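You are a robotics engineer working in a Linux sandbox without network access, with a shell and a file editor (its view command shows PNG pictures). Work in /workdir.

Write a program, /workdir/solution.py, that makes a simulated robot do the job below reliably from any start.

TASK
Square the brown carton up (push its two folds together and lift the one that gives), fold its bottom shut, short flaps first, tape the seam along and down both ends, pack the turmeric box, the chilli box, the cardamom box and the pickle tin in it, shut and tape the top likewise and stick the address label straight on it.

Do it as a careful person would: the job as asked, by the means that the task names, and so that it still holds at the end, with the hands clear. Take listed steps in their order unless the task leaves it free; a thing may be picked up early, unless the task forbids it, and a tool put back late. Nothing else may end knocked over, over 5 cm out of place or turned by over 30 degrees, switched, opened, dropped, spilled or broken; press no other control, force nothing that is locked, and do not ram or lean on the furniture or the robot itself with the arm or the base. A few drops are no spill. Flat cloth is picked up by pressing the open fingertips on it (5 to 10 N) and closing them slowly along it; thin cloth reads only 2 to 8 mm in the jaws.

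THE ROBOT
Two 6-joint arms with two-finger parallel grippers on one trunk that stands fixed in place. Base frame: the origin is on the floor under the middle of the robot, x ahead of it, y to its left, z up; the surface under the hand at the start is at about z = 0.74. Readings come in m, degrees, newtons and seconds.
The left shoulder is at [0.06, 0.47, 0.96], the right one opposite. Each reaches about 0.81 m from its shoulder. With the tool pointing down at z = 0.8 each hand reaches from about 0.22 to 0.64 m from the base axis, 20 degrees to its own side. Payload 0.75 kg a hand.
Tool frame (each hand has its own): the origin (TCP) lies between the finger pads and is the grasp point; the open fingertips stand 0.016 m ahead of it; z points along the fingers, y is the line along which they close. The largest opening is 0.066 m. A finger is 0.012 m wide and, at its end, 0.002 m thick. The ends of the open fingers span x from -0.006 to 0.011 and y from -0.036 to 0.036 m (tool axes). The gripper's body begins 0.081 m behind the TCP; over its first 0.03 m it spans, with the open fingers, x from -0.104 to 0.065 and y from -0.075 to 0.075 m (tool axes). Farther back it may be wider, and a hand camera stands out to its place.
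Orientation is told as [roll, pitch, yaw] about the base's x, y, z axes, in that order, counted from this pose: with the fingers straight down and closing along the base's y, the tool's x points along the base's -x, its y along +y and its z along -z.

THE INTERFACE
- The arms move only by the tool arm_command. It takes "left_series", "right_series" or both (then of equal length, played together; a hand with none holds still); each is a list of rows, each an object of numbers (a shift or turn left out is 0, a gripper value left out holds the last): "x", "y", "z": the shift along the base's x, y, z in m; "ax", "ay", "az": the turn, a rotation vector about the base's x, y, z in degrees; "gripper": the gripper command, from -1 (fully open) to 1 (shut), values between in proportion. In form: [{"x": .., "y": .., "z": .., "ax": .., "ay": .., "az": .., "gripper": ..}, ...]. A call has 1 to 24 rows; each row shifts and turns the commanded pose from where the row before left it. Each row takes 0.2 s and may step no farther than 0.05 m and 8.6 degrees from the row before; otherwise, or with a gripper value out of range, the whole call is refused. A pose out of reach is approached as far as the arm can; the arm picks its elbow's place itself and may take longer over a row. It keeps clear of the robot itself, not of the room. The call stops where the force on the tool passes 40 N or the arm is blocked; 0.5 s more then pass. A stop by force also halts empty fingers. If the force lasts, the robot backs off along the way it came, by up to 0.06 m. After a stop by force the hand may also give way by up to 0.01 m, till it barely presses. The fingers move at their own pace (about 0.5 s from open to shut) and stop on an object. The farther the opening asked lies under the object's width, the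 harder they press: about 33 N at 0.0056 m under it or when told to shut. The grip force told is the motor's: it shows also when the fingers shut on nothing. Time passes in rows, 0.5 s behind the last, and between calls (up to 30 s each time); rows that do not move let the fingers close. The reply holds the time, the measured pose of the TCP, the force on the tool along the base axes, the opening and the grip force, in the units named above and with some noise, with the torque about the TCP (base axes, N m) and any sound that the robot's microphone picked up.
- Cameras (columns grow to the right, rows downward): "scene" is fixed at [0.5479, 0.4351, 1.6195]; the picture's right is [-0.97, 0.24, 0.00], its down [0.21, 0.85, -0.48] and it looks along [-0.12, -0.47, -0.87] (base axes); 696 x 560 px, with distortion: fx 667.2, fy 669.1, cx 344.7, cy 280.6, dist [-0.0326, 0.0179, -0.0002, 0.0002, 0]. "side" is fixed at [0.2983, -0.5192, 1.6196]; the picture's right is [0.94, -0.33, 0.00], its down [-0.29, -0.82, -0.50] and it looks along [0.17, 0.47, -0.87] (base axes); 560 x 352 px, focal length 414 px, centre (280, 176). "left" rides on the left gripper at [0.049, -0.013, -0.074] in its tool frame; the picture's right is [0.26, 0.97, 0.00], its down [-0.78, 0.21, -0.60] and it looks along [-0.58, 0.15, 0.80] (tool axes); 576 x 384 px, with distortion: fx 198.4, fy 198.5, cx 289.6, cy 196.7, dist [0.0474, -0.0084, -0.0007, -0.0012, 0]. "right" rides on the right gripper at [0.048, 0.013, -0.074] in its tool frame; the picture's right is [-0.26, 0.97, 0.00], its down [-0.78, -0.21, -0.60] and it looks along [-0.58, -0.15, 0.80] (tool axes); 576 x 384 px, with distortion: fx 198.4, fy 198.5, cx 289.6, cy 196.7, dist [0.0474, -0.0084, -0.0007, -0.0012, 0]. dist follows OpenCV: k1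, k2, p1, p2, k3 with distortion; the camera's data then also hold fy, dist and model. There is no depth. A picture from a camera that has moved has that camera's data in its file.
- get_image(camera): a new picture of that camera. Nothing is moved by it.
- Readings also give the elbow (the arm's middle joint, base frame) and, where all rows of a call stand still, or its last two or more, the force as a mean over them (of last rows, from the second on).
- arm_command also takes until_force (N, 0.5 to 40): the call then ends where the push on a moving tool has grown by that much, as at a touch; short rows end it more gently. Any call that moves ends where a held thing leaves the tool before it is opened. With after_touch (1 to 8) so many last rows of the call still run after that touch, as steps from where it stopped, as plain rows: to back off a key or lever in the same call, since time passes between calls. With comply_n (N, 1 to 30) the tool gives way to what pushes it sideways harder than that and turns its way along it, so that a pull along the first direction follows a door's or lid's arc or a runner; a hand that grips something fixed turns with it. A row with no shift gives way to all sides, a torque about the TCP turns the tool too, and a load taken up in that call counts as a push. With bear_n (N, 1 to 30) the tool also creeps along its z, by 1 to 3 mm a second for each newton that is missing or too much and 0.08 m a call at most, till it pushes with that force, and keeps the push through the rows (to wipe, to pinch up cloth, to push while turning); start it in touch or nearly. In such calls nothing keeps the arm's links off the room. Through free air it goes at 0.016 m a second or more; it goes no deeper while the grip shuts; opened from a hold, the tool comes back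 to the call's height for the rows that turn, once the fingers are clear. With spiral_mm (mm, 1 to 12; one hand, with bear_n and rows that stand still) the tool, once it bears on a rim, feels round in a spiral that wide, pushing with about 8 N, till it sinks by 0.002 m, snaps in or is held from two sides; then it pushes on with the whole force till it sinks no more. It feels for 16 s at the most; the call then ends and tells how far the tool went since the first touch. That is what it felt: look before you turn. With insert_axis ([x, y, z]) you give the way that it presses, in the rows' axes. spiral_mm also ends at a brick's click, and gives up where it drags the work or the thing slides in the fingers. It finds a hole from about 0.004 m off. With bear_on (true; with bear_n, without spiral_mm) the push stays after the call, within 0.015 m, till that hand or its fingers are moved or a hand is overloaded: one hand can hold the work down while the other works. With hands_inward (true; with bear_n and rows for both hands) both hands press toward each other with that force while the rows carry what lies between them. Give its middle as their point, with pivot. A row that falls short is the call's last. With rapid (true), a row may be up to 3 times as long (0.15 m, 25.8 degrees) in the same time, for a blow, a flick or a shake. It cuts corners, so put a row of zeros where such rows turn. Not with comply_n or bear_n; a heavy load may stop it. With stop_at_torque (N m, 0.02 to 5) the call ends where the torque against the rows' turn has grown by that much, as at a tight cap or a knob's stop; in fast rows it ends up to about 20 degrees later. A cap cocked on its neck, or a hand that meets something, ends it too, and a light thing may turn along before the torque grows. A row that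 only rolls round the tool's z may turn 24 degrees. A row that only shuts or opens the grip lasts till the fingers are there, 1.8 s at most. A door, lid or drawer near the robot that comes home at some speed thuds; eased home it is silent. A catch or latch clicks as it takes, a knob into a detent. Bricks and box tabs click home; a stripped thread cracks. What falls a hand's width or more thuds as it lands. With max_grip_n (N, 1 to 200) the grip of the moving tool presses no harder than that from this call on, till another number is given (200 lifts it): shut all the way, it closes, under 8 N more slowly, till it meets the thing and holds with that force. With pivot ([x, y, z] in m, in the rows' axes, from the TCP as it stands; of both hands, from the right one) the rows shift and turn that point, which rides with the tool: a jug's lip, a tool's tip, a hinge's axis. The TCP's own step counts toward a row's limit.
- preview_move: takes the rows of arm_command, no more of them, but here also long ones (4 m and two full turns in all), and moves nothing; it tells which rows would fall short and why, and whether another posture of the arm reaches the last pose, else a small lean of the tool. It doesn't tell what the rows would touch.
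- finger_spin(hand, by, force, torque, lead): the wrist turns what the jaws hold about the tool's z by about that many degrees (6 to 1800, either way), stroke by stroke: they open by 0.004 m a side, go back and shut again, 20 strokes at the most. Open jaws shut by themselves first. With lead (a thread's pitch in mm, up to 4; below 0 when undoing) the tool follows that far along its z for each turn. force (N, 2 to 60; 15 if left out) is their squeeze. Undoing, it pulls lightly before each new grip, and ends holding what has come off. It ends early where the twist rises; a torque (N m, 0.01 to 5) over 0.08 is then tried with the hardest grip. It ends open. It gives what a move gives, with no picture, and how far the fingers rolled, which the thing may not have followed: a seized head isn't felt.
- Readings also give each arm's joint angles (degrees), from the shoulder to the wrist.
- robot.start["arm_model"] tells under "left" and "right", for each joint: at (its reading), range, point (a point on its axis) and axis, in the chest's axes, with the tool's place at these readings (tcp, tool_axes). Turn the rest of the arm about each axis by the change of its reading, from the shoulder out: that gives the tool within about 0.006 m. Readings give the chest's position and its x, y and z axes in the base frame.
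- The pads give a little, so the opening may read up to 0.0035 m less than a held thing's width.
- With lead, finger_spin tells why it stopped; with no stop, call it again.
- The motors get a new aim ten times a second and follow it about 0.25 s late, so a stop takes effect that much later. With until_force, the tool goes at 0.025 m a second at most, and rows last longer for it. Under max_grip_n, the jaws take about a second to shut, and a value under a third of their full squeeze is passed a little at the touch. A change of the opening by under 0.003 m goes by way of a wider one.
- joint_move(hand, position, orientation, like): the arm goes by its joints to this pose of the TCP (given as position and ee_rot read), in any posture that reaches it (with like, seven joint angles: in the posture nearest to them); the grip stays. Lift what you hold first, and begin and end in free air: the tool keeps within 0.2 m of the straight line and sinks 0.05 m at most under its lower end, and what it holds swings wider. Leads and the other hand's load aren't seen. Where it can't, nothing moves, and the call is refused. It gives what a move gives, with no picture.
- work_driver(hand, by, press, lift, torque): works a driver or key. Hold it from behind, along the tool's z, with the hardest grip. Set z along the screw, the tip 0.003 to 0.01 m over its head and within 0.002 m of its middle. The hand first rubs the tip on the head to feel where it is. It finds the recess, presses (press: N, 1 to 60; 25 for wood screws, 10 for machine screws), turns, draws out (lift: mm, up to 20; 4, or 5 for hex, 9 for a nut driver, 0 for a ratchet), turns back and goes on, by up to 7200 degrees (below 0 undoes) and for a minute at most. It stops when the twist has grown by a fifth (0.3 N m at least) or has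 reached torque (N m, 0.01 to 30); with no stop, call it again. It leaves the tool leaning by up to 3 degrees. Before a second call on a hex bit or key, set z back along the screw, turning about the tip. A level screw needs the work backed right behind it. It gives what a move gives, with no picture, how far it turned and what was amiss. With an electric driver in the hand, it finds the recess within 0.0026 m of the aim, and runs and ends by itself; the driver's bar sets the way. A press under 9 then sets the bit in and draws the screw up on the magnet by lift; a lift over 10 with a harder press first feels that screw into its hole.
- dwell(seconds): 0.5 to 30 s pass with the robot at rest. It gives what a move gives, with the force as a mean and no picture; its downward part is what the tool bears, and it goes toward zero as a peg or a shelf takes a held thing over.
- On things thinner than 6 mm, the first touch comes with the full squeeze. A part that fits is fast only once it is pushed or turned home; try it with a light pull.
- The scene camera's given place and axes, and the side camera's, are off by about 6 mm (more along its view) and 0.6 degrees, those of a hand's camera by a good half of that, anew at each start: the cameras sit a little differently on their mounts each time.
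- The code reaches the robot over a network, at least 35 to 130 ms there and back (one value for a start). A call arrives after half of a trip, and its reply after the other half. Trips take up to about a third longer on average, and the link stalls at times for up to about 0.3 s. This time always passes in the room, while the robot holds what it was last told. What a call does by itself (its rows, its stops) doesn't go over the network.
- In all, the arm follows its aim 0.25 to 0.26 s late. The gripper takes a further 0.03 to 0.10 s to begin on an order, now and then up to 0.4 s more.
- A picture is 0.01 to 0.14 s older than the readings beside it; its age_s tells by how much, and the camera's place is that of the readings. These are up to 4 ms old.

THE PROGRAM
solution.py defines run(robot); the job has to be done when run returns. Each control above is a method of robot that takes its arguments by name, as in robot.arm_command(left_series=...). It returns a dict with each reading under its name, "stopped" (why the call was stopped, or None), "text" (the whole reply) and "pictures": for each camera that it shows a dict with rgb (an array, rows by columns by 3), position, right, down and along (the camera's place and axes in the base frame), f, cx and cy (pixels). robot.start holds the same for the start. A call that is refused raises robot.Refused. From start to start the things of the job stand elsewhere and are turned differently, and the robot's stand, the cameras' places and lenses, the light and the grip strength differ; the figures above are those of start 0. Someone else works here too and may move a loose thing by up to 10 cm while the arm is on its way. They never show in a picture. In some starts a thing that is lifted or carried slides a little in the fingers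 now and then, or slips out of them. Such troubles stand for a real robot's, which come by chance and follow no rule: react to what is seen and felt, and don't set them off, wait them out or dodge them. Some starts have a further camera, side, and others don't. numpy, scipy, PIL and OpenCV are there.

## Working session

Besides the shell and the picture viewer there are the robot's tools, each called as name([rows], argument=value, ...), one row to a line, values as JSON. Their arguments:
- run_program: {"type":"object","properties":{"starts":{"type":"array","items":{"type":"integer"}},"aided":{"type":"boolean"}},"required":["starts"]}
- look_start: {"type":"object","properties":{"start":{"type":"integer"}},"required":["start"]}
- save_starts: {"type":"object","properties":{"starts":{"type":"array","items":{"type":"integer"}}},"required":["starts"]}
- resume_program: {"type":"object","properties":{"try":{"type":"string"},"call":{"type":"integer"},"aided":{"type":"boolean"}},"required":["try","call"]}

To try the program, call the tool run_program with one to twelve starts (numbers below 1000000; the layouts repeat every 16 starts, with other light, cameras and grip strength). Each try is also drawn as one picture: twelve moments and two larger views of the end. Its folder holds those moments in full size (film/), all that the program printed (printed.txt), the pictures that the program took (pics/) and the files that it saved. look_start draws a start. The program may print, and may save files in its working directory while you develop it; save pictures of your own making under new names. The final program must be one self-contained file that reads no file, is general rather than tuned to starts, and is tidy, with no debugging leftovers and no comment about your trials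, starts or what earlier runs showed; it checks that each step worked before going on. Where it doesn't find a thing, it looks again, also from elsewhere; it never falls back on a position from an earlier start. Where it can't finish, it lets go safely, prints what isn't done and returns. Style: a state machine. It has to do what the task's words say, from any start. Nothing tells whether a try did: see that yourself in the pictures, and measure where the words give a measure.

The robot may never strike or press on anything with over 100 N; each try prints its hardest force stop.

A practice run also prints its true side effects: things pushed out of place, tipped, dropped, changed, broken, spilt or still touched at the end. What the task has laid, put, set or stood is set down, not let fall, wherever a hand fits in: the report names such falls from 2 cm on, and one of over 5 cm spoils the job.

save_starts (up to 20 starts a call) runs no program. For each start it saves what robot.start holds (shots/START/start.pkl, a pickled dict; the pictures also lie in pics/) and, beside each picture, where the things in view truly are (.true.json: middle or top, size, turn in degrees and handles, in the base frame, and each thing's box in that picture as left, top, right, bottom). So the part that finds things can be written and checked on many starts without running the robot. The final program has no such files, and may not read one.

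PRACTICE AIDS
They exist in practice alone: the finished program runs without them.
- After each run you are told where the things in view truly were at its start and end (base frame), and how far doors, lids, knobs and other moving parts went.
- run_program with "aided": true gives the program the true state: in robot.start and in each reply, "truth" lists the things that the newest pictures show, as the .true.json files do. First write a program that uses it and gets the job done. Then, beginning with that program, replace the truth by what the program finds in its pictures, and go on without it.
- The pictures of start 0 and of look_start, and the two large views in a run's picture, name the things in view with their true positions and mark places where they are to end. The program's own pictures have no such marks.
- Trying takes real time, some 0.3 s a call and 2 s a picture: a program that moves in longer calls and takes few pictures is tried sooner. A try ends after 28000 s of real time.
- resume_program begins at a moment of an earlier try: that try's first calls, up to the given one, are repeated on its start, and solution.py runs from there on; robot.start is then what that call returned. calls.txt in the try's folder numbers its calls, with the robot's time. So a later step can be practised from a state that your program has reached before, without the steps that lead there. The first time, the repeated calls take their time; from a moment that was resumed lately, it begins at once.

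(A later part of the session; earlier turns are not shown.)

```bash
        """Find a thing anew in the views; gives how far it has moved, or None if they do not show it."""
        thing = self.things[name]
        seen, found = self.eyes.search(thing, views, self.obstacles(name, "table", "carton") if name in GOODS else ())
        return thing.become(seen) if found.sure else None

    def see(self, name, *arms):
        """Look for a thing from these hands and the fixed cameras; gives how far it has moved."""
        views = self.eyes.look(*(arms or self.arms))
        moved = self.update(name, views)
        if moved is None:
            raise Trouble("the %s is not in sight" % name)
        return moved

    def look_round(self):
        """Find all things anew with the hands at rest, and from all round those that do not show from there."""
        views = self.eyes.look(*self.arms)
        lost = [name for name in self.things if self.update(name, views) is None]
        views = self.tour() if lost else views
        for name in lost:
            seen, found = max((self.eyes.search(form, views) for form in self.things[name].forms()),
                              key=lambda pair: pair[1].merit)
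            if not found.sure:
                raise Trouble("the %s was not found" % name)
            self.things[name] = seen

    def reach(self, name, plans, **options):
        """Take hands to the start of the best path that their plans offer for a thing, following it if it has moved."""
        for _ in range(3):
            paths = {arm: self.body.approach(arm, plan(), name, **options) for arm, plan in plans.items()}
            moved = self.see(name, *(() if name == "carton" else plans))
            if moved < 0.0015:
                return paths
            if moved < 0.015:
                return {arm: self.body.approach(arm, plan(), name, **options) for arm, plan in plans.items()}
        raise Trouble("the %s does not stay in place" % name)

    def reach_one(self, name, arm, plan, **options):
        return self.reach(name, {arm: plan}, **options)[arm]

    def reach_both(self, plan):
        """As `reach`, for both hands at the carton; gives pairs of goals."""
        return list(zip(*self.reach("carton", {arm: partial(plan, arm) for arm in self.arms}).values()))

    def move_both(self, pairs, **options):
        self.body.move(*map(list, zip(*pairs)), **options)


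E
sed -i 's/from functools import lru_cache/from functools import lru_cache, partial/; s/from collections import namedtuple/from collections import Counter, namedtuple/' src/10_geometry.py
python3 - <<'E'
p='/workdir/src/30_things.py'; s=open(p).read()
s=s.replace('''    def patch(self):
        """The colour and''','''    def forms(self):
        """What it may look like after a mishap."""
        return [self]

    def patch(self):
        """The colour and''')
s=s.replace('''    def patch(self):
        return "card", Box(self.at(0.035''','''    def forms(self):
        return [self, Carton(self.x, self.y, 0, self.table)]

    def patch(self):
        return "card", Box(self.at(0.035''')
s=s.replace('''    def patch(self):
        half = (self.rim''','''    def forms(self):
        if not self.upright and self.flaps.max() < 20:
            return [self, Flat(self.x, self.y, 0, self.table)]
        return [self] + [replace(self, flaps=vec(*flaps)) for flaps in
                         ((45, 55, 0, 0), (45, 90, 0, 0), (45, 90, 35, 0), (80, 90, 35, 35), (90, 90, 90, 90))]

    def patch(self):
        half = (self.rim''')
s=s.replace('''    def solids(self):
        kind, size = GOODS''','''    def forms(self):
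        return [replace(self, lie=lie) for lie in self.LIES]

    def solids(self):
        kind, size = GOODS''')
open(p,'w').write(s)
p='/workdir/src/40_sight.py'; s=open(p).read()
s=s.replace('''        pictures = body.robot.start["pictures"]
        self.cameras = {name: Camera(name, arms.get(name)) for name in sorted({"scene", *arms, *pictures})}
        self.first = [View(self.cameras[name], picture) for name, picture in pictures.items()]
''','''        self.cameras = {name: Camera(name, arms.get(name))
                        for name in sorted({"scene", *arms, *body.robot.start["pictures"]})}
''')
open(p,'w').write(s)
p='/workdir/dev/V.py'; s=open(p).read()
s=s.replace("d.first=d.eyes.first","d.first=[]").replace("class R: start=start_of(s) if not f else pickle.load(open(f[0],'rb'))","class R: start=start_of(0)")
open(p,'w').write(s)
E
cat > src/60_job.py <<'E'
# ---------------------------------------------------------------- the goods

class GoodsWork(Bench):
    """Picking the goods up and putting them down."""
    HOLDS = [Hold(tilt, aside, roll) for tilt in (0, 20, 38) for aside in (0, -12, 12, -22, 22) for roll in (0, 180)]

    @staticmethod
    def way_down(good, hold):
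        """From where the hand's camera sees a good, over it, to the grip."""
        grip = good.grasp(hold)
        return [good.grasp(hold, 0.035, WIDE).shifted(-grip.axes[:, 2] * 0.035), good.grasp(hold, 0.035), grip]

    def room_at(self, arm, good, hold):
        return arm.room_along(self.way_down(good, hold)[::2], self.obstacles(good.name, "table"))

    def lift_good(self, arm, turned, hold):
        """Pick up a good, turned as given, where it is seen to lie; False if it no longer lies about there."""
        body, good = self.body, self.things[turned.name]
        good.become(turned)
        body.approach(arm, [self.way_down(good, hold)], good.name)
        if self.see(good.name, arm) > 0.012:
            return False
        _, above, grip = self.way_down(good, hold)
        body.move_one(arm, above, step=0.015)
        body.correct(arm)
        body.move_one(arm, grip, step=0.008)
        body.move_one(arm, Goal(opening=0))
        if abs(arm.width - good.size[1]) > 0.007:
            raise Trouble("the %s is not in the jaws" % good.name)
        hand = arm.hand
        arm.hold(self.things.pop(good.name), 1.2, np.c_[(good.balls()[:, :3] - hand.place) @ hand.axes, np.full(3, 0.022)])
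        self.grip = hold
        body.move_one(arm, good.grasp(hold, 0.065), step=0.02)
        return True

    def put_down(self, arm, spot):
        body = self.body
        body.approach(arm, [[spot.grasp(self.grip, 0.05), spot.grasp(self.grip)]], spot.name)
        body.move_one(arm, spot.grasp(self.grip, -0.002), step=0.012)
        arm.hold(None)
        self.things[spot.name] = spot
        body.move_one(arm, Goal(opening=WIDE))
        body.move_one(arm, spot.grasp(self.grip, 0.065), step=0.02)

    def free_spots(self, good):
        """Places on the table for a good, each with the room round it."""
        boxes, table = self.obstacles(good.name, "table"), self.table
        for x in np.arange(table.near + 0.05, 0.57, 0.02):
            for y in np.arange(table.left - 0.045, -0.06, -0.02):
                for yaw in [good.yaw] + [bearing(vec(x, y, 0) - arm.shoulder) for arm in self.arms]:
                    spot = replace(good, x=x, y=y, yaw=yaw)
                    room = clearance(spot.balls(), boxes)
                    if room > 0.016:
                        yield room, spot

    def grips(self, arm, good):
        """The ways to take a good, each with its room; best first."""
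        found = [(min(self.room_at(arm, turned, hold), 0.015) - (hold.tilt + 3 * abs(hold.aside)) / 1e4, turned, hold)
                 for turned in good.turns() for hold in self.HOLDS if not (good.round and hold.aside)]
        return sorted((grip for grip in found if grip[0] > -0.014), key=lambda grip: -grip[0])[:10]

    def relocate(self, good, spots):
        """Take a good to the first of the spots that a hand can take it to; False if there is none."""
        for arm, other in (self.arms, self.arms[::-1]):
            for _, turned, hold in self.grips(arm, good):
                ends = (end for spot in spots for end in sorted(spot.turns(), key=lambda s: abs(wrap(s.yaw - turned.yaw)))[:2])
                end = next((end for end in ends if self.room_at(arm, end, hold) > 0.008), None)
                if end:
                    self.body.rest(other)
                    if self.lift_good(arm, turned, hold):
                        self.put_down(arm, end)
                    return True
        return False

    def packing_grip(self, good, hold):
        """The good, turned as the right hand best takes it for packing; None where it cannot."""
        room, turned = max(((min(self.room_at(self.right, turned, hold), 0.02) - abs(wrap(turned.yaw - 65)) / 1e5, turned)
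                            for turned in good.turns()), key=lambda grip: grip[0])
        return turned if room > 0.006 else None

    def hand_over(self, goods, hold):
        """Put one of the goods where the right hand can take it."""
        handy = vec(self.carton.x - 0.03, 0.03, self.table.height)
        for good in goods:
            spots = sorted(self.free_spots(good), key=lambda pair: norm(pair[1].foot - handy) - min(pair[0], 0.05))
            if self.relocate(good, [spot for _, spot in spots[:150] if self.room_at(self.right, spot, hold) > 0.014]):
                return True
        return False

    def put_inside(self, along, side):
        """Set the good in the right hand on the carton's floor, beside its near or far wall."""
        body, arm, c, good = self.body, self.right, self.carton, self.right.held

        def inside(short, out, lift):
            axes = turn(-c.along * 24 * side) @ leaning(c.along, self.grip.tilt)
            return Goal(c.at(along - short, out * side, good.grip_height + 0.008 - c.DEPTH + lift) + axes @ FINGERTIP, axes)
        self.reach_one("carton", arm, lambda: [[inside(0.015, 0.029, 0.2), inside(0.015, 0.029, 0)]])
        body.move(right=inside(0.015, 0.029, 0.13), step=0.025)
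        body.correct(arm)
        body.move(right=[inside(0.015, 0.029, 0.055), inside(0.015, 0.038, 0.04), inside(0.015, 0.038, 0.01),
                         inside(0, 0.038, 0.006), inside(0, 0.038, 0)], step=0.01)
        if arm.width < 0.02:
            raise Trouble("the %s has slipped out" % good.name)
        if arm.now.place[2] > arm.goal.place[2] + 0.02:
            raise Trouble("the %s does not go down" % good.name)
        arm.hold(None)
        body.move(right=Goal(opening=min(good.size[1] + 0.012, WIDE)))
        body.move(right=[inside(0.008, 0.034, 0.04), inside(0.012, 0.034, 0.2)], step=0.02)


# ---------------------------------------------------------------- the carton

class CartonWork(Bench):
    """Moving, squaring, folding and turning the carton."""

    @property
    def work_place(self):
        """Where the carton is shut and taped: well on the table and in reach of both hands."""
        return Carton(np.clip(self.table.near + 0.115, 0.41, 0.46), -0.19, 27, self.table.height)

    @staticmethod
    def at_fold(flat, arm, along, up, tilt):
        return Goal(flat.at(along, 0, up), leaning(arm.sign * flat.along, tilt), 0.05)

    def squaring_way(self, flat, arm, beyond=0.0):
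        """Where a hand goes while it opens the flat carton."""
        steps = (((0.256, 0.04, 18), (0.256, 0.002, 18), (0.234 - beyond, 0.002, 18), (0.244, 0.017, 54))
                 if arm is self.left else
                 ((-0.186, 0.04, 22), (-0.186, 0.004, 22), (-0.128, 0.055, 17), (0.002, 0.153, 85)))
        return [self.at_fold(flat, arm, *step) for step in steps]

    def goods_keep_out(self, site):
        """Balls round the left hand, and boxes round the carton, while it is opened at a site and stood up."""
        hand = [self.left.balls(q, 0.05) for goal in self.squaring_way(site, self.left)[1::2]
                for q in self.left.postures(goal)[:1]]
        swept = [site.with_values(values).boxes()[0] for values in np.linspace(self.carton.values, site.values, 4)[1:]]
        standing = Box(self.work_place.foot, np.eye(3), vec(0.11, 0.19, 0.3))
        return np.vstack(hand), ([] if site is self.carton else swept) + [standing]

    @staticmethod
    def in_the_way(good, keep_out, margin):
        balls, boxes = keep_out
        return min(clearance(balls, good.boxes()), clearance(good.balls(), boxes)) < margin

    def suits(self, site, margin):
        """Whether the carton can be opened at a site once the goods are out of the way."""
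        fixed = self.obstacles("carton", "table", *GOODS)
        rim = np.array([(*site.at(along, ahead, 0.02), 0) for along in np.linspace(-0.17, 0.24, 15) for ahead in (0, 0.1365)])
        return (min(site.at(along, 0, 0)[0] for along in (-0.17, 0.24)) > self.table.near + 0.04 + margin
                and abs(site.yaw) < 22 and clearance(rim, fixed) > 0.008 + margin
                and all(arm.room_along(self.squaring_way(site, arm, 1.5 * margin), fixed) > margin / 2
                        for arm in self.arms))

    def squaring_site(self):
        """The site for opening the carton that takes the least dragging and clearing, and the goods in its way."""
        flat, best = self.carton, None
        moves = [vec(x / 50, y / 50, yaw) for x in range(-8, 4) for y in range(-7, 9) for yaw in (0, -8, 8)
                 if abs(yaw) <= 3 * np.hypot(x, y)]
        for effort, move in sorted(((norm(m * vec(1, 1, 0.004)) + 0.03 * m.any(), m) for m in moves), key=lambda p: p[0]):
            site, margin = (flat.with_values(flat.values + move), 0.01) if effort else (flat, 0)
            if (best is None or effort < best[0]) and self.suits(site, margin):
                keep_out = self.goods_keep_out(site)
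                goods = [good for good in self.goods if self.in_the_way(good, keep_out, 0.005 + margin)]
                if best is None or effort + 0.05 * len(goods) < best[0]:
                    best = effort + 0.05 * len(goods), site, goods
        if not best:
            raise Trouble("there is no room to open the carton")
        return best[1:]

    def drag_flat(self, site):
        """Press the open fingertips on the middle of the flat carton and slide it to a site."""
        flat = self.carton

        def plan():
            middle = flat.at(0.03, 0, 0.014)
            shift = site.at(0.03, 0, 0.014) - middle
            for tilt in (0, 15, 28):
                on = Goal(middle, leaning(heading(bearing(middle - self.right.shoulder)), tilt), WIDE)
                sliding = carried(on.pushing(unit(shift) * 3 - UP * 7), middle, (shift, UP * (site.yaw - flat.yaw)))
                off = sliding[-1].pushing(NONE)
                yield [on.shifted(UP * 0.05), on, on.pushing(-UP * 7)] + sliding + [off, off.shifted(UP * 0.06)]
        self.body.move(right=self.reach_one("carton", self.right, plan)[1:], step=0.008)
        self.see("carton")

    def open_flat(self):
        """Push the folds together till the carton buckles, and lift the right one."""
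        body, flat = self.body, self.carton
        left, right = (partial(self.at_fold, flat, arm) for arm in self.arms)

        def span():
            return norm(self.left.now.place - self.right.now.place)
        self.reach_both(lambda arm: [self.squaring_way(flat, arm)])
        body.move([left(0.256, 0.002, 18), left(0.244, 0.002, 18)], right(-0.186, 0.004, 22), step=0.008)
        body.move(right=right(-0.148, 0.006, 22), step=0.004)
        shut = span()
        body.move(left(0.236, 0.017, 52), right(-0.128, 0.055, 17), step=0.003)
        for more in (0.006, 0.014, 0.022):
            body.move(left(0.238 - more / 2, 0.018, 54 + more * 200), right(-0.128 + more, 0.075, 25), step=0.004)
            if shut - span() > 0.007:
                break
        else:
            body.move([left(0.244, 0.004, 18), left(0.256, 0.004, 18)],
                      [right(-0.16, 0.006, 22), right(-0.186, 0.006, 22)], step=0.006)
            raise Trouble("the carton did not open")
        arc = [right(push - radius * cos(angle), 0.003 + radius * sin(angle), 0.75 * angle) for angle, radius, push in
               ((45, 0.161, 0.016), (60, 0.158, 0.008), (75, 0.154, 0.004), (90, 0.15, 0.002))]
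        body.move(left(0.244, 0.02, 54), arc, step=0.01)

    def stand_up(self):
        """Bend the opened carton past square, so that it stays open, and stand it on its top flaps."""
        body, flat = self.body, self.carton
        left, right = (partial(self.at_fold, flat, arm) for arm in self.arms)
        lifts = (10, 20, 30, 45)
        body.move([left(0.244 * cos(a), 0.033 + 0.244 * sin(a), min(53 + 1.2 * a, 85)) for a in lifts],
                  [right(0.002, 0.153, min(70 + a / 2, 85)) for a in lifts], step=0.012)
        middle = (self.left.goal.place + self.right.goal.place) / 2
        line = unit(self.left.goal.place - middle)

        def apart(centre, direction, distance=0.083):
            return Goal(centre + direction * distance), Goal(centre - direction * distance)
        body.move(*apart(middle, line))
        high = self.work_place.foot + vec(0.01, 0.01, 0.23)
        body.move(*[carried(arm.goal, middle, (high - middle, -UP * flat.yaw), (NONE, LEFT * 90)) for arm in self.arms])
        self.move_both([apart(high, heading(a)) for a in np.linspace(np.degrees(np.arccos(line[2])), 118, 6)], step=0.01)
        body.move(*apart(high - UP * 0.083, heading(118)), step=0.015)
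        self.things["carton"] = replace(self.work_place, yaw=-10, corner=94)
        body.move(*apart(high - UP * 0.083, heading(118), 0.15), step=0.004)
        body.move(self.left.back(0.03), self.right.back(0.03))
        self.see("carton")

    def shift_carton(self, place):
        """Take the carton by its ends, which squares it, and put it at the given place."""
        c = self.carton

        def plan(arm):
            middle, inwards = c.at(0, 0, -0.03), arm.sign * c.along
            for tilt in (65, 50, 80, 40):
                on = Goal(middle - inwards * (c.LENGTH / 2 - 0.003), leaning(arm.sign * heading(c.yaw + c.corner), tilt), 0.06)
                held = on.pushing(inwards * (5 if c.upright else 0))
                way = carried(held, middle, (UP * 0.01, NONE), (place.foot - c.foot, UP * (place.yaw - c.yaw)),
                              (-UP * 0.011, NONE))
                yield [on.shifted(-inwards * 0.033), held] + way + [Goal(way[-1].place - arm.sign * place.along * 0.033)]
        pairs = self.reach_both(plan)
        self.move_both(pairs[1:2], step=0.006)
        self.move_both(pairs[2:-1], step=0.015)
        c.x, c.y, c.yaw, c.corner = place.x, place.y, place.yaw, 90
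        self.move_both(pairs[-1:], step=0.008)
        self.see("carton")

    def fold_short_flaps(self):
        """Fold both in; the left hand stays on its flap, and the right one creases its own so that it stays down."""
        body, c = self.body, self.carton

        def arc(arm, angle):
            return Goal(c.at(-arm.sign * (0.123 - 0.06 * sin(angle)), 0, 0.006 * sin(angle) + 0.06 * cos(angle)),
                        leaning(arm.sign * c.along, 63 - 13 * arm.sign), 0.06)
        self.move_both(self.reach_both(lambda arm: [[arc(arm, a) for a in (-20, 0, 20, 45, 65, 82)]])[1:], step=0.01)
        c.flaps[:2] = 94, max(c.flaps[1], 52)
        on = Goal(c.at(0.08, 0.04, 0.01))
        body.move(left=[Goal(c.at(0.1, 0, 0.05)), Goal(c.at(0.1, 0.04, 0.05), None, 0.035), Goal(c.at(0.082, 0.04, 0.025)),
                        on, on.pushing(-UP * 7)], step=0.012)
        body.move(right=[arc(self.right, 112), Goal(c.at(-0.07, 0, 0.04)), Goal(c.at(-0.11, 0, 0.09))], step=0.015)
        creasing = self.reach_one("carton", self.right, lambda: [[
            Goal(c.at(-0.12, 0.015, 0.06), leaning(c.across, 15), WIDE),
            Goal(c.at(-0.118, 0.015, 0)), Goal(c.at(-0.12, 0.015, -0.03))]])
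        body.move(right=creasing[1:], step=0.01)
        body.move(right=Goal(opening=0))
        creased = self.right.width < 0.012
        c.flaps[1] = 91
        body.move(right=Goal(opening=WIDE))
        body.move(right=[Goal(c.at(-0.118, 0.015, 0.03)), Goal(c.at(-0.15, 0, 0.09))])
        if not creased:
            raise Trouble("the right short flap is not creased")

    def crease_long_flap(self, arm):
        """The right hand takes the near flap by its right end, the left the far flap by its left end, and folds it."""
        body, c, flap = self.body, self.carton, 2 if arm is self.right else 3

        def grip(side, angle, out=0.06, opening=None):
            spoke = UP * cos(angle) + arm.sign * c.across * sin(angle)
            return Goal(c.at(-arm.sign * 0.088, -arm.sign * c.WIDTH / 2, c.STEP) + spoke * out,
                        tool_axes(arm.sign * c.along, side * spoke), opening)
        folding = self.reach_one("carton", arm, lambda: [
            [grip(side, c.flaps[flap], 0.12, 0.04)] + [grip(side, a) for a in np.linspace(c.flaps[flap], 72, 13)]
            for side in (-1, 1)])[1:]
        body.move_one(arm, folding[0], step=0.015)
        body.move_one(arm, Goal(opening=0))
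        if not 0.001 < arm.width < 0.006:
            raise Trouble("the long flap is not in the jaws")
        body.move_one(arm, folding[1:])
        c.flaps[flap] = 70
        return [goal for goal in folding[::-1] if abs(goal.axes[2, 0]) < cos(35)]

    def fold_long_flaps(self):
        """Fold both in, till the left hand holds them down, a finger on each."""
        body, c = self.body, self.carton
        self.crease_long_flap(self.right)
        body.move(left=[self.left.by(UP * 0.025), Goal(c.at(0.16, 0.04, 0.06))], step=0.02)
        body.move(left=self.crease_long_flap(self.left))
        body.move(left=Goal(opening=0.025))
        body.move(left=self.left.back(0.06))
        c.flaps[[0, 3]] = 88, 36
        arc = [Goal(c.at(0.08, 0.055 - 0.056 * sin(a), 0.006 + 0.056 * cos(a)), leaning(-c.along, 42), WIDE)
               for a in (25, 40, 55, 72)]
        body.approach(self.left, [[arc[0].shifted(UP * 0.05)] + arc])
        body.move(left=arc, step=0.008)
        body.move(right=Goal(opening=0.012))
        body.move(right=self.right.by(-c.along * 0.045), step=0.012)
        body.move(left=Goal(c.at(0.08, 0, -0.012)), step=0.008)
        c.flaps[:] = 89, 91, 85, 85
        self.see("carton")
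        if c.flaps[2:].min() < 70:
            raise Trouble("the long flaps are not down")

    def turn_over(self):
        """Take the carton by its ends, roll it over in the air and stand it on its bottom for packing."""
        c = self.carton
        new = Carton(max(self.work_place.x, 0.44), -0.22, 0, c.table, upright=True)

        def plan(arm):
            def goal(middle, along, tilt, roll, gap=0.0):
                inwards = arm.sign * along
                return Goal(middle - inwards * (c.LENGTH / 2 + 0.002 + gap),
                            leaning(inwards, tilt) @ about_z(90 + arm.sign * (90 - roll)), 0.06, NONE if gap else inwards * 4)
            first, last = c.at(0, 0, -0.068), new.at(0, 0, 0.068 - c.DEPTH)
            high, tilt = (c.foot + new.foot) / 2 + UP * 0.21, 66 - arm.sign * 11
            yield ([goal(first, c.along, tilt, 0, 0.03), goal(first, c.along, tilt, 0),
                    goal(first + UP * 0.03, c.along, tilt + 5, 0)]
                   + [goal(high, new.along, 90, roll) for roll in (0, 90, 180)]
                   + [goal(last + UP * 0.05, new.along, 50, 180), goal(last, new.along, 45, 180),
                      goal(last, new.along, 45, 180, 0.02)])
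        pairs = self.reach_both(plan)
        self.move_both(pairs[1:2], step=0.006)
        self.move_both(pairs[2:-2], step=0.012)
        self.things["carton"] = new
        self.move_both(pairs[-2:], step=0.006)
        self.body.move(self.left.back(0.04), self.right.back(0.04))
        self.see("carton")


# ---------------------------------------------------------------- the tape

class TapeWork(Bench):
    """Taking the tape gun, drawing it along the seam and putting it back."""
    HANGING = vec(10, -10, 105, -70, 70, 80), vec(0, -15, 115, -70, -30, 70)  # postures with its nose down

    @staticmethod
    def wrist_for_gun(q):
        return q[4] > 0 and q[5] > 0

    def gun_grips(self, gun):
        """Ways down to the gun's handle, and up again with its nose trailing on the table."""
        for aside in range(0, 25, 4):
            nose, place = heading(gun.yaw + aside), gun.frame.at(gun.GRIP)
            inwards = (self.right.shoulder - place) * vec(1, 1, 0)
            inwards -= unit(inwards) * 0.35
            path = [Goal(place + inwards * a / 50 + UP * (0.195 * sin(a) - 0.022 * (1 - cos(a))),
                         about_z(a / 3) @ tool_axes(-nose * sin(a) - UP * cos(a), nose)) for a in (0, 15, 30, 50)]
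            yield [Goal(place + UP * 0.07, path[0].axes, 0.05)] + path + [Goal(path[-1].place + UP * 0.06)]

    def take_gun(self):
        body, arm, gun = self.body, self.right, self.things["gun"]
        arm.point = NONE
        path = self.reach_one("gun", arm, partial(self.gun_grips, gun), fitting=self.wrist_for_gun)
        body.move(right=path[1], step=0.012)
        body.move(right=Goal(opening=0))
        if not 0.015 < arm.width < 0.03:
            raise Trouble("the tape gun is not in the jaws")
        self.gun_home = self.gun_home or replace(gun)
        jaws = gun.in_jaws(np.zeros(6))
        arm.hold(self.things.pop("gun"), gun.WEIGHT / 2, [(*jaws.at(ball[:3]), ball[3]) for ball in gun.BALLS])
        body.move(right=path[2:], step=0.02)
        arm.weight = gun.WEIGHT
        for q in self.HANGING:
            body.swing(arm, q)

    def put_gun_back(self):
        body, arm = self.body, self.right
        for q in self.HANGING[::-1] if arm.aim[4] < 0 else ():
            body.swing(arm, q)
        arm.point = NONE
        chosen = body.choose(arm, self.gun_grips(self.gun_home), "carton", self.wrist_for_gun)
        if not chosen:
            raise Trouble("the tape gun's place is out of reach")
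        path, q = chosen
        body.swing(arm, plan_lines({arm: path}, {arm: q})[-1][arm][0])
        body.correct(arm)
        body.move(right=[goal.shifted(UP * 0.01) for goal in path[-2:0:-1]], step=0.015)
        arm.hold(None)
        self.things["gun"], self.gun_home = self.gun_home, None
        body.move(right=path[1], step=0.004)
        body.move(right=Goal(opening=0.05))
        body.move(right=path[0], step=0.02)
        arm.point = FINGERTIP

    def see_gun_in_hand(self):
        """The gun's frame in tool axes."""
        gun, hand = self.right.held, self.right.hand
        found = fit(lambda values: gun.solids(hand.carrying(gun.in_jaws(values))), np.zeros(6),
                    (0.006, 0.001, 0.004, 1, 6, 1), self.eyes.look(*self.arms), (0.02, 0.015, 0.01, 0.005, 0.003))
        if found.support < 0.25 or self.right.width < 0.015:
            raise Trouble("the tape gun does not sit in the jaws")
        return gun.in_jaws(found.values)

    def draw_tape(self):
        """Roll up the right end, along the seam and down the left end, and cut; the left hand makes way."""
        body, c, jaws = self.body, self.carton, self.see_gun_in_hand()
        self.right.point = jaws.at(Gun.ROLLER)

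        def roller(along, up, lean, push_along=0.0, push_up=0.0):
            nose = -UP * cos(lean) - c.along * sin(lean)
            axes = np.column_stack([nose, np.cross(-c.across, nose), -c.across])
            return Goal(c.at(along, 0, up), axes @ jaws.axes.T, None, c.along * push_along + UP * push_up)

        def strokes():
            return ([roller(-0.165, -0.04, -8), roller(-0.136, -0.04, -8, 6), roller(-0.136, -0.008, -8, 6, 1),
                     roller(-0.134, 0.014, -8, 5, 1), roller(-0.125, 0.03, -8, 2), roller(-0.108, 0.03, -8),
                     roller(-0.106, 0.018, -8), roller(-0.1, 0.018, -8, 1, -7)],
                    [roller(-0.01, 0.018, -8, 1, -7), roller(0.09, 0.018, 0, 1, -7)],
                    [roller(0.124, 0.018, 5, 2, -7), roller(0.14, 0.02, 12, 2), roller(0.17, 0.02, 25),
                     roller(0.17, 0.004, 50), roller(0.152, -0.006, 52), roller(0.136, -0.008, 52, -6, -2),
                     roller(0.136, -0.032, 52, -6, -3)],
                    [roller(0.14, -0.036, 38), roller(0.16, -0.05, 14), roller(0.19, -0.055, 14), roller(0.195, 0.06, 20)])
        self.reach_one("carton", self.right, lambda: [sum(strokes(), [])])
        rising, along, falling, cutting = strokes()
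        body.move(right=rising[1:5], step=0.005)
        body.move(right=rising[5:], step=0.005)
        if self.right.now.place[2] < c.rim + 0.006:
            raise Trouble("the roller slid off the edge")
        body.move(right=along[0], step=0.008)
        on = Goal(c.at(0.075, 0.064, 0.011))
        aside = self.left.first_possible(
            [Goal(c.at(0.085, 0, 0.03)), Goal(c.at(0.1, 0.068, 0.035), leaning(-heading(c.yaw + slant), 63), 0.01),
             on.shifted(UP * 0.009), on.pushing(-UP * 10), Goal(c.at(0.06, 0.064, 0))] for slant in range(48, 75, 4))
        body.move(left=aside[:2])
        body.correct(self.left)
        body.move(left=aside[2:4], step=0.01)
        body.move(right=along[1], step=0.008)
        body.move(right=falling, step=0.006)
        body.move(right=cutting, step=0.012)
        c.flaps[:] = 90
        body.move(left=self.left.back(0.1))
        body.rest(self.left)

    def tape_gaps(self):
        """Look at both ends and the seam; gives the places that show bare card where the tape belongs."""
        c = self.carton
        for arm in self.arms:
            self.body.approach(arm, [[Goal(c.at(-arm.sign * 0.13, 0, 0.07), leaning(arm.sign * c.along, tilt), WIDE)]
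                                     for tilt in (45, 35, 55)])
        views = self.eyes.look(*self.arms)
        if self.update("carton", views) is None or c.flaps[2:].min() < 78:
            raise Trouble("the tape does not hold the flaps")
        top, end = c.STEP + c.BOARD / 2, (c.LENGTH + c.BOARD) / 2
        places = {"the right end": ([(-end, up) for up in np.linspace(-0.028, -0.006, 6)], -c.along),
                  "the left end": ([(end, up) for up in np.linspace(-0.028, -0.006, 6)], c.along),
                  "the seam": ([(along, top) for along in np.linspace(-0.11, 0.11, 18)], UP)}
        gaps = []
        for name, (spots, outwards) in places.items():
            points = np.array([[c.at(along, across, up) for across in (-0.05, -0.01, 0.01, 0.05)] for along, up in spots])
            deeper = np.array([view.deeper_brown(points, outwards) for view in views])
            if np.sum(np.fmax.reduce(deeper) < 0.07) > len(spots) / 6:
                gaps.append(name)
        return gaps


# ---------------------------------------------------------------- the label

class LabelWork(Bench):
    """Taking the label from the feeder and sticking it on the near top flap."""

    @staticmethod
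    def label_grip(middle, yaw, skew, side, back, up):
        """The fingers, nearly level, on the free end of a label that lies flat at `middle`."""
        return Goal(middle - heading(yaw) * (0.043 + back) + UP * up,
                    tool_axes(heading(yaw + skew) * cos(15) - UP * sin(15), heading(yaw + skew + 90 * side)))

    def label_spot(self, along=0.0):
        return self.carton.at(along, -0.041, Carton.STEP + Carton.BOARD / 2)

    def laying(self, hold):
        return [self.label_grip(self.label_spot(), self.carton.yaw - 90, *hold, back, up)
                for back, up in ((-0.011, 0.08), (-0.011, 0.048), (-0.005, 0.03), (-0.002, 0.016))]

    def take_label(self):
        """Gives how the hand holds it."""
        body, arm, feeder = self.body, self.left, self.things["feeder"]

        def plan(hold):
            way = [self.label_grip(feeder.foot + UP * feeder.HEIGHT, feeder.yaw, *hold, back, up)
                   for back, up in ((0.035, 0), (0, 0), (0.015, 0.012), (0.04, 0.07))]
            return [[way[0]._replace(opening=0.03)] + way[1:]]
        holds = [(skew, side) for skew in (0, -20, 20, -35) for side in (1, -1)]
        rooms = [arm.room_along(plan(hold)[0], self.obstacles("feeder", "table"), 0)
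                 if body.choose(arm, [self.laying(hold)], "carton") else -1 for hold in holds]
        hold = holds[np.argmax(np.minimum(rooms, 0.008))]
        towards = heading(bearing(feeder.foot - arm.shoulder))
        self.reach_one("feeder", arm, lambda: [[Goal(feeder.foot + UP * 0.17 - towards * back, leaning(towards, 35), WIDE)]
                                               for back in (0.04, 0.08)])
        path = body.approach(arm, plan(hold), "feeder")
        body.move(left=path[1], step=0.008)
        body.move(left=Goal(opening=0))
        body.move(left=path[2:], step=0.008)
        arm.hold("label", 0.0, (0, 0, 0.075, 0.04))
        return hold

    def see_label(self, root, yaw, spread):
        """Fit the label's shift, droop and turn about a point near its free end."""
        def build(values):
            axes = about_z(yaw + values[4]) @ about_y(values[3])
            return [("paper", Box(root + values[:3] + axes[:, 0] * 0.043, axes, Feeder.LABEL / 2))]
        return fit(build, np.zeros(5), spread, self.eyes.look(self.right), (0.03, 0.016, 0.008, 0.004))

    def stick_label(self, hold):
        """Lay it down, hold it with the right hand while the left lets go, and press it on; gives how askew it is."""
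        body, c = self.body, self.carton

        def dab(along):
            on = Goal(self.label_spot(along), leaning(c.along, 15), 0.05)
            return [on.shifted(UP * 0.015), on, on.pushing(-UP * 8)]
        watching = Goal(self.label_spot(-0.06) + UP * 0.16, leaning(c.along, 35), WIDE)
        body.approach(self.right, [[watching]])
        laying = self.reach_one("carton", self.left, lambda: [self.laying(hold)])
        seen = self.see_label(self.left.now.place, c.yaw - 90, (0.005, 0.005, 0.003, 15, 8))
        if seen.support < 0.3:
            raise Trouble("the label is not in the jaws")
        if seen.sure:
            laying = [Goal(goal.place - seen.values[:3] * vec(1, 1, 0), about_z(-seen.values[4]) @ goal.axes)
                      for goal in laying]
        body.move(left=laying, step=0.005)
        body.approach(self.right, [[dab(-0.03)[0].shifted(UP * 0.03)] + dab(-0.03)])
        body.move(right=dab(-0.03), step=0.008)
        self.left.hold(None)
        body.move(left=Goal(opening=0.012))
        body.move(left=self.left.by(c.along * 0.04), step=0.004)
        body.move(left=self.left.by(c.along * 0.05 + UP * 0.04))
        lifted = dab(-0.03)[0]
        for along in (-0.048, -0.012, 0.008, 0.028, 0.048):
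            body.move(right=[lifted] + dab(along), step=0.01)
            lifted = dab(along)[0]
        body.move(right=[lifted, watching.shifted(-UP * 0.06)])
        body.rest(self.left)
        self.see("carton")
        seen = self.see_label(self.label_spot(0.043), c.yaw - 90, (0.015, 0.015, 0.001, 1, 10))
        return abs(seen.values[4]) if seen.sure else None


E
cat > src/70_states.py <<'E'
# ---------------------------------------------------------------- the states

class Job(GoodsWork, CartonWork, TapeWork, LabelWork):
    """The state machine: each state does one step, checks it and gives the next state."""
    STEPS = ("square the carton", "shut and tape the bottom", "pack the goods", "shut and tape the top",
             "stick the label on straight")

    def __init__(self, robot):
        super().__init__(robot)
        self.done = 0  # of the steps
        self.grip = self.gun_home = None

    def find_things(self):
        self.survey()
        return self.make_room

    def park(self, goods, keep_out):
        """Put one of the goods where it is not in the way."""
        for good in sorted(goods, key=lambda g: -g.y):
            spots = sorted(self.free_spots(good), key=lambda pair: norm(pair[1].foot - good.foot) / 8 - min(pair[0], 0.035))
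            if self.relocate(good, [spot for _, spot in spots if not self.in_the_way(spot, keep_out, 0.028)][:120]):
                return True
        return False

    def make_room(self):
        site, in_the_way = self.squaring_site()
        if in_the_way:
            if not self.park(in_the_way, self.goods_keep_out(site)):
                raise Trouble("the %s cannot be moved out of the way" % in_the_way[0].name)
        elif site is not self.carton:
            self.body.rest(self.left)
            self.drag_flat(site)
        else:
            return self.square_up
        return self.make_room

    def square_up(self):
        self.open_flat()
        self.stand_up()
        return self.place_carton

    def place_carton(self):
        c, place = self.carton, self.work_place
        self.done = max(self.done, 1)
        if norm(c.foot - place.foot) < 0.016 and abs(c.yaw - place.yaw) < 5 and abs(c.corner - 90.5) < 3:
            return self.shut
        self.shift_carton(place)
        return self.place_carton

    def shut(self):
        self.fold_short_flaps()
        self.fold_long_flaps()
        return self.tape

    def hold_shut(self):
        c = self.carton
        self.body.rest(self.right)
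        way = self.reach_one("carton", self.left, lambda: [[Goal(c.at(0.08, 0, up), leaning(-c.along, 42), WIDE)
                                                            for up in (0.06, -0.012)]])
        self.body.move(left=way[1], step=0.008)
        return self.tape

    def tape(self):
        self.take_gun()
        self.draw_tape()
        self.put_gun_back()
        return self.check_tape

    def check_tape(self):
        gaps = self.tape_gaps()
        if gaps:
            print("No tape on %s." % " and ".join(gaps))
            return self.hold_shut
        self.done += 1
        return self.label if self.carton.upright else self.turn

    def turn(self):
        self.turn_over()
        self.body.rest(self.left)
        return self.pack

    def pack(self):
        """The two large boxes go to the left end, the other two goods to the middle."""
        goods, count = sorted(self.goods, key=lambda good: good.y), len(GOODS) - len(self.goods)
        if not goods:
            self.done = 3
            return self.place_carton
        due = [good for good in goods if good.size.max() > 0.08 and count < 2] or goods
        hold, along = (Hold(28, behind=0.015), 0.057) if count < 2 else (Hold(10), -0.012)
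        turned = next(filter(None, (self.packing_grip(good, hold) for good in due)), None)
        if turned:
            self.body.rest(self.left)
            if self.lift_good(self.right, turned, hold):
                self.put_inside(along, (-1) ** count)
        elif not self.hand_over(due, hold):
            keep_out = np.array([(self.carton.x - 0.03, 0.03, self.table.height, 0.05)]), due[0].boxes()
            if not self.park([good for good in goods if good is not due[0] and self.in_the_way(good, keep_out, 0.028)],
                             keep_out):
                raise Trouble("the %s cannot be taken" % due[0].name)
        return self.pack

    def label(self):
        askew = self.stick_label(self.take_label())
        if askew is not None and askew < 8:
            self.done = 5
        self.body.rest(self.right)
        return None

    def let_go(self):
        """Put down what the hands hold, and take them clear."""
        body = self.body
        for arm in self.arms[::-1]:
            held = arm.held
            if isinstance(held, Thing) and arm.width < 0.012:
                self.things[getattr(held, "name", "gun")] = replace(held, x=arm.hand.place[0], y=arm.hand.place[1])
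            elif isinstance(held, Gun):
                away = unit((arm.now.place - self.carton.foot) * vec(1, 1, 0)) * 0.03
                body.move_one(arm, arm.first_possible([[arm.by(away), arm.by(away + UP * 0.1)], [Goal()]]), may_stop=True)
                self.put_gun_back()
            elif isinstance(held, Good):
                body.move_one(arm, arm.first_possible([[arm.by(UP * up)] for up in (0.2, 0.1, 0)]), may_stop=True)
                self.put_down(arm, held)
            arm.hold(None)
            arm.point = FINGERTIP
            body.move_one(arm, Goal(arm.goal.place, None, min(arm.width + 0.02, WIDE)), may_stop=True)
            if np.abs(arm.aim - body.REST).max() > 10:
                body.move_one(arm, arm.first_possible([[arm.back(far)] for far in (0.07, 0.03, 0)]), step=0.015,
                              may_stop=True)
        body.rest(*self.arms)

    def recover(self):
        """Come clear, see how things stand, and go on from there."""
        self.let_go()
        if not self.things:
            return self.find_things
        self.look_round()
        c = self.carton
        if isinstance(c, Flat):
            return self.make_room
        for good in self.goods:
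            if c.upright and c.patch()[1].distance(good.foot + UP * 0.02) < 0:
                del self.things[good.name]
        if self.done == 2:
            return self.pack if c.upright else self.turn
        if self.done == 4:
            return self.label
        return self.check_tape if c.flaps[2:].min() > 78 else self.place_carton


def run(robot):
    job, visits = Job(robot), Counter()
    state = job.find_things
    while state:
        visits[state] += 1
        if visits[state] > (20 if state in (job.make_room, job.pack) else 8):
            break
        try:
            state = state()
        except (Trouble, robot.Refused) as trouble:
            print("Trouble in %s: %s." % (state.__name__, trouble))
            state = job.recover
    if state:
        try:
            job.let_go()
        except (Trouble, robot.Refused) as trouble:
            print("The hands are not clear: %s." % trouble)
    print("Not done: %s." % "; ".join(job.STEPS[job.done:]) if job.done < len(job.STEPS) else "The job is done.")
E
python3 - <<'E'
p='/workdir/src/20_arms.py'; s=open(p).read()
s=s.replace("def room_along(self, path, boxes):","def room_along(self, path, boxes, bend=18):").replace("if q is None or abs(q[4]) < 18:","if q is None or abs(q[4]) < bend:")
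s=s.replace('''        for arm in arms:
            self.swing(arm, self.REST)''','''        for arm in arms:
            if np.abs(arm.aim - self.REST).max() > 10:
                self.swing(arm, self.REST)''')
open(p,'w').write(s)
p='/workdir/src/40_sight.py'; s=open(p).read()
s=s.replace('''    def outline(self, solids):''','''    def deeper_brown(self, points, outwards):
        """For rows of four points on a face of card: by how much the inner two are the browner; NaN where hidden."""
        pixels = self.project(points)
        colours = self.colours(pixels)
        brown = np.log((colours[..., 0] + 6) / (colours[..., 2] + 6))
        plain = self.holds(pixels) & (self.likeness("card", colours) + self.likeness("tape", colours) > 0.6)
        facing = unit(self.place - points[0, 0]) @ outwards > 0.2
        return np.where(plain.all(axis=1) & facing, brown[:, 1:3].min(axis=1) - brown[:, ::3].mean(axis=1), np.nan)

    def outline(self, solids):''')
open(p,'w').write(s)
E
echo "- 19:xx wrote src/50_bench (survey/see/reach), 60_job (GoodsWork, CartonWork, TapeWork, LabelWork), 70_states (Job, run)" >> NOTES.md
```

```text
(no output)
```

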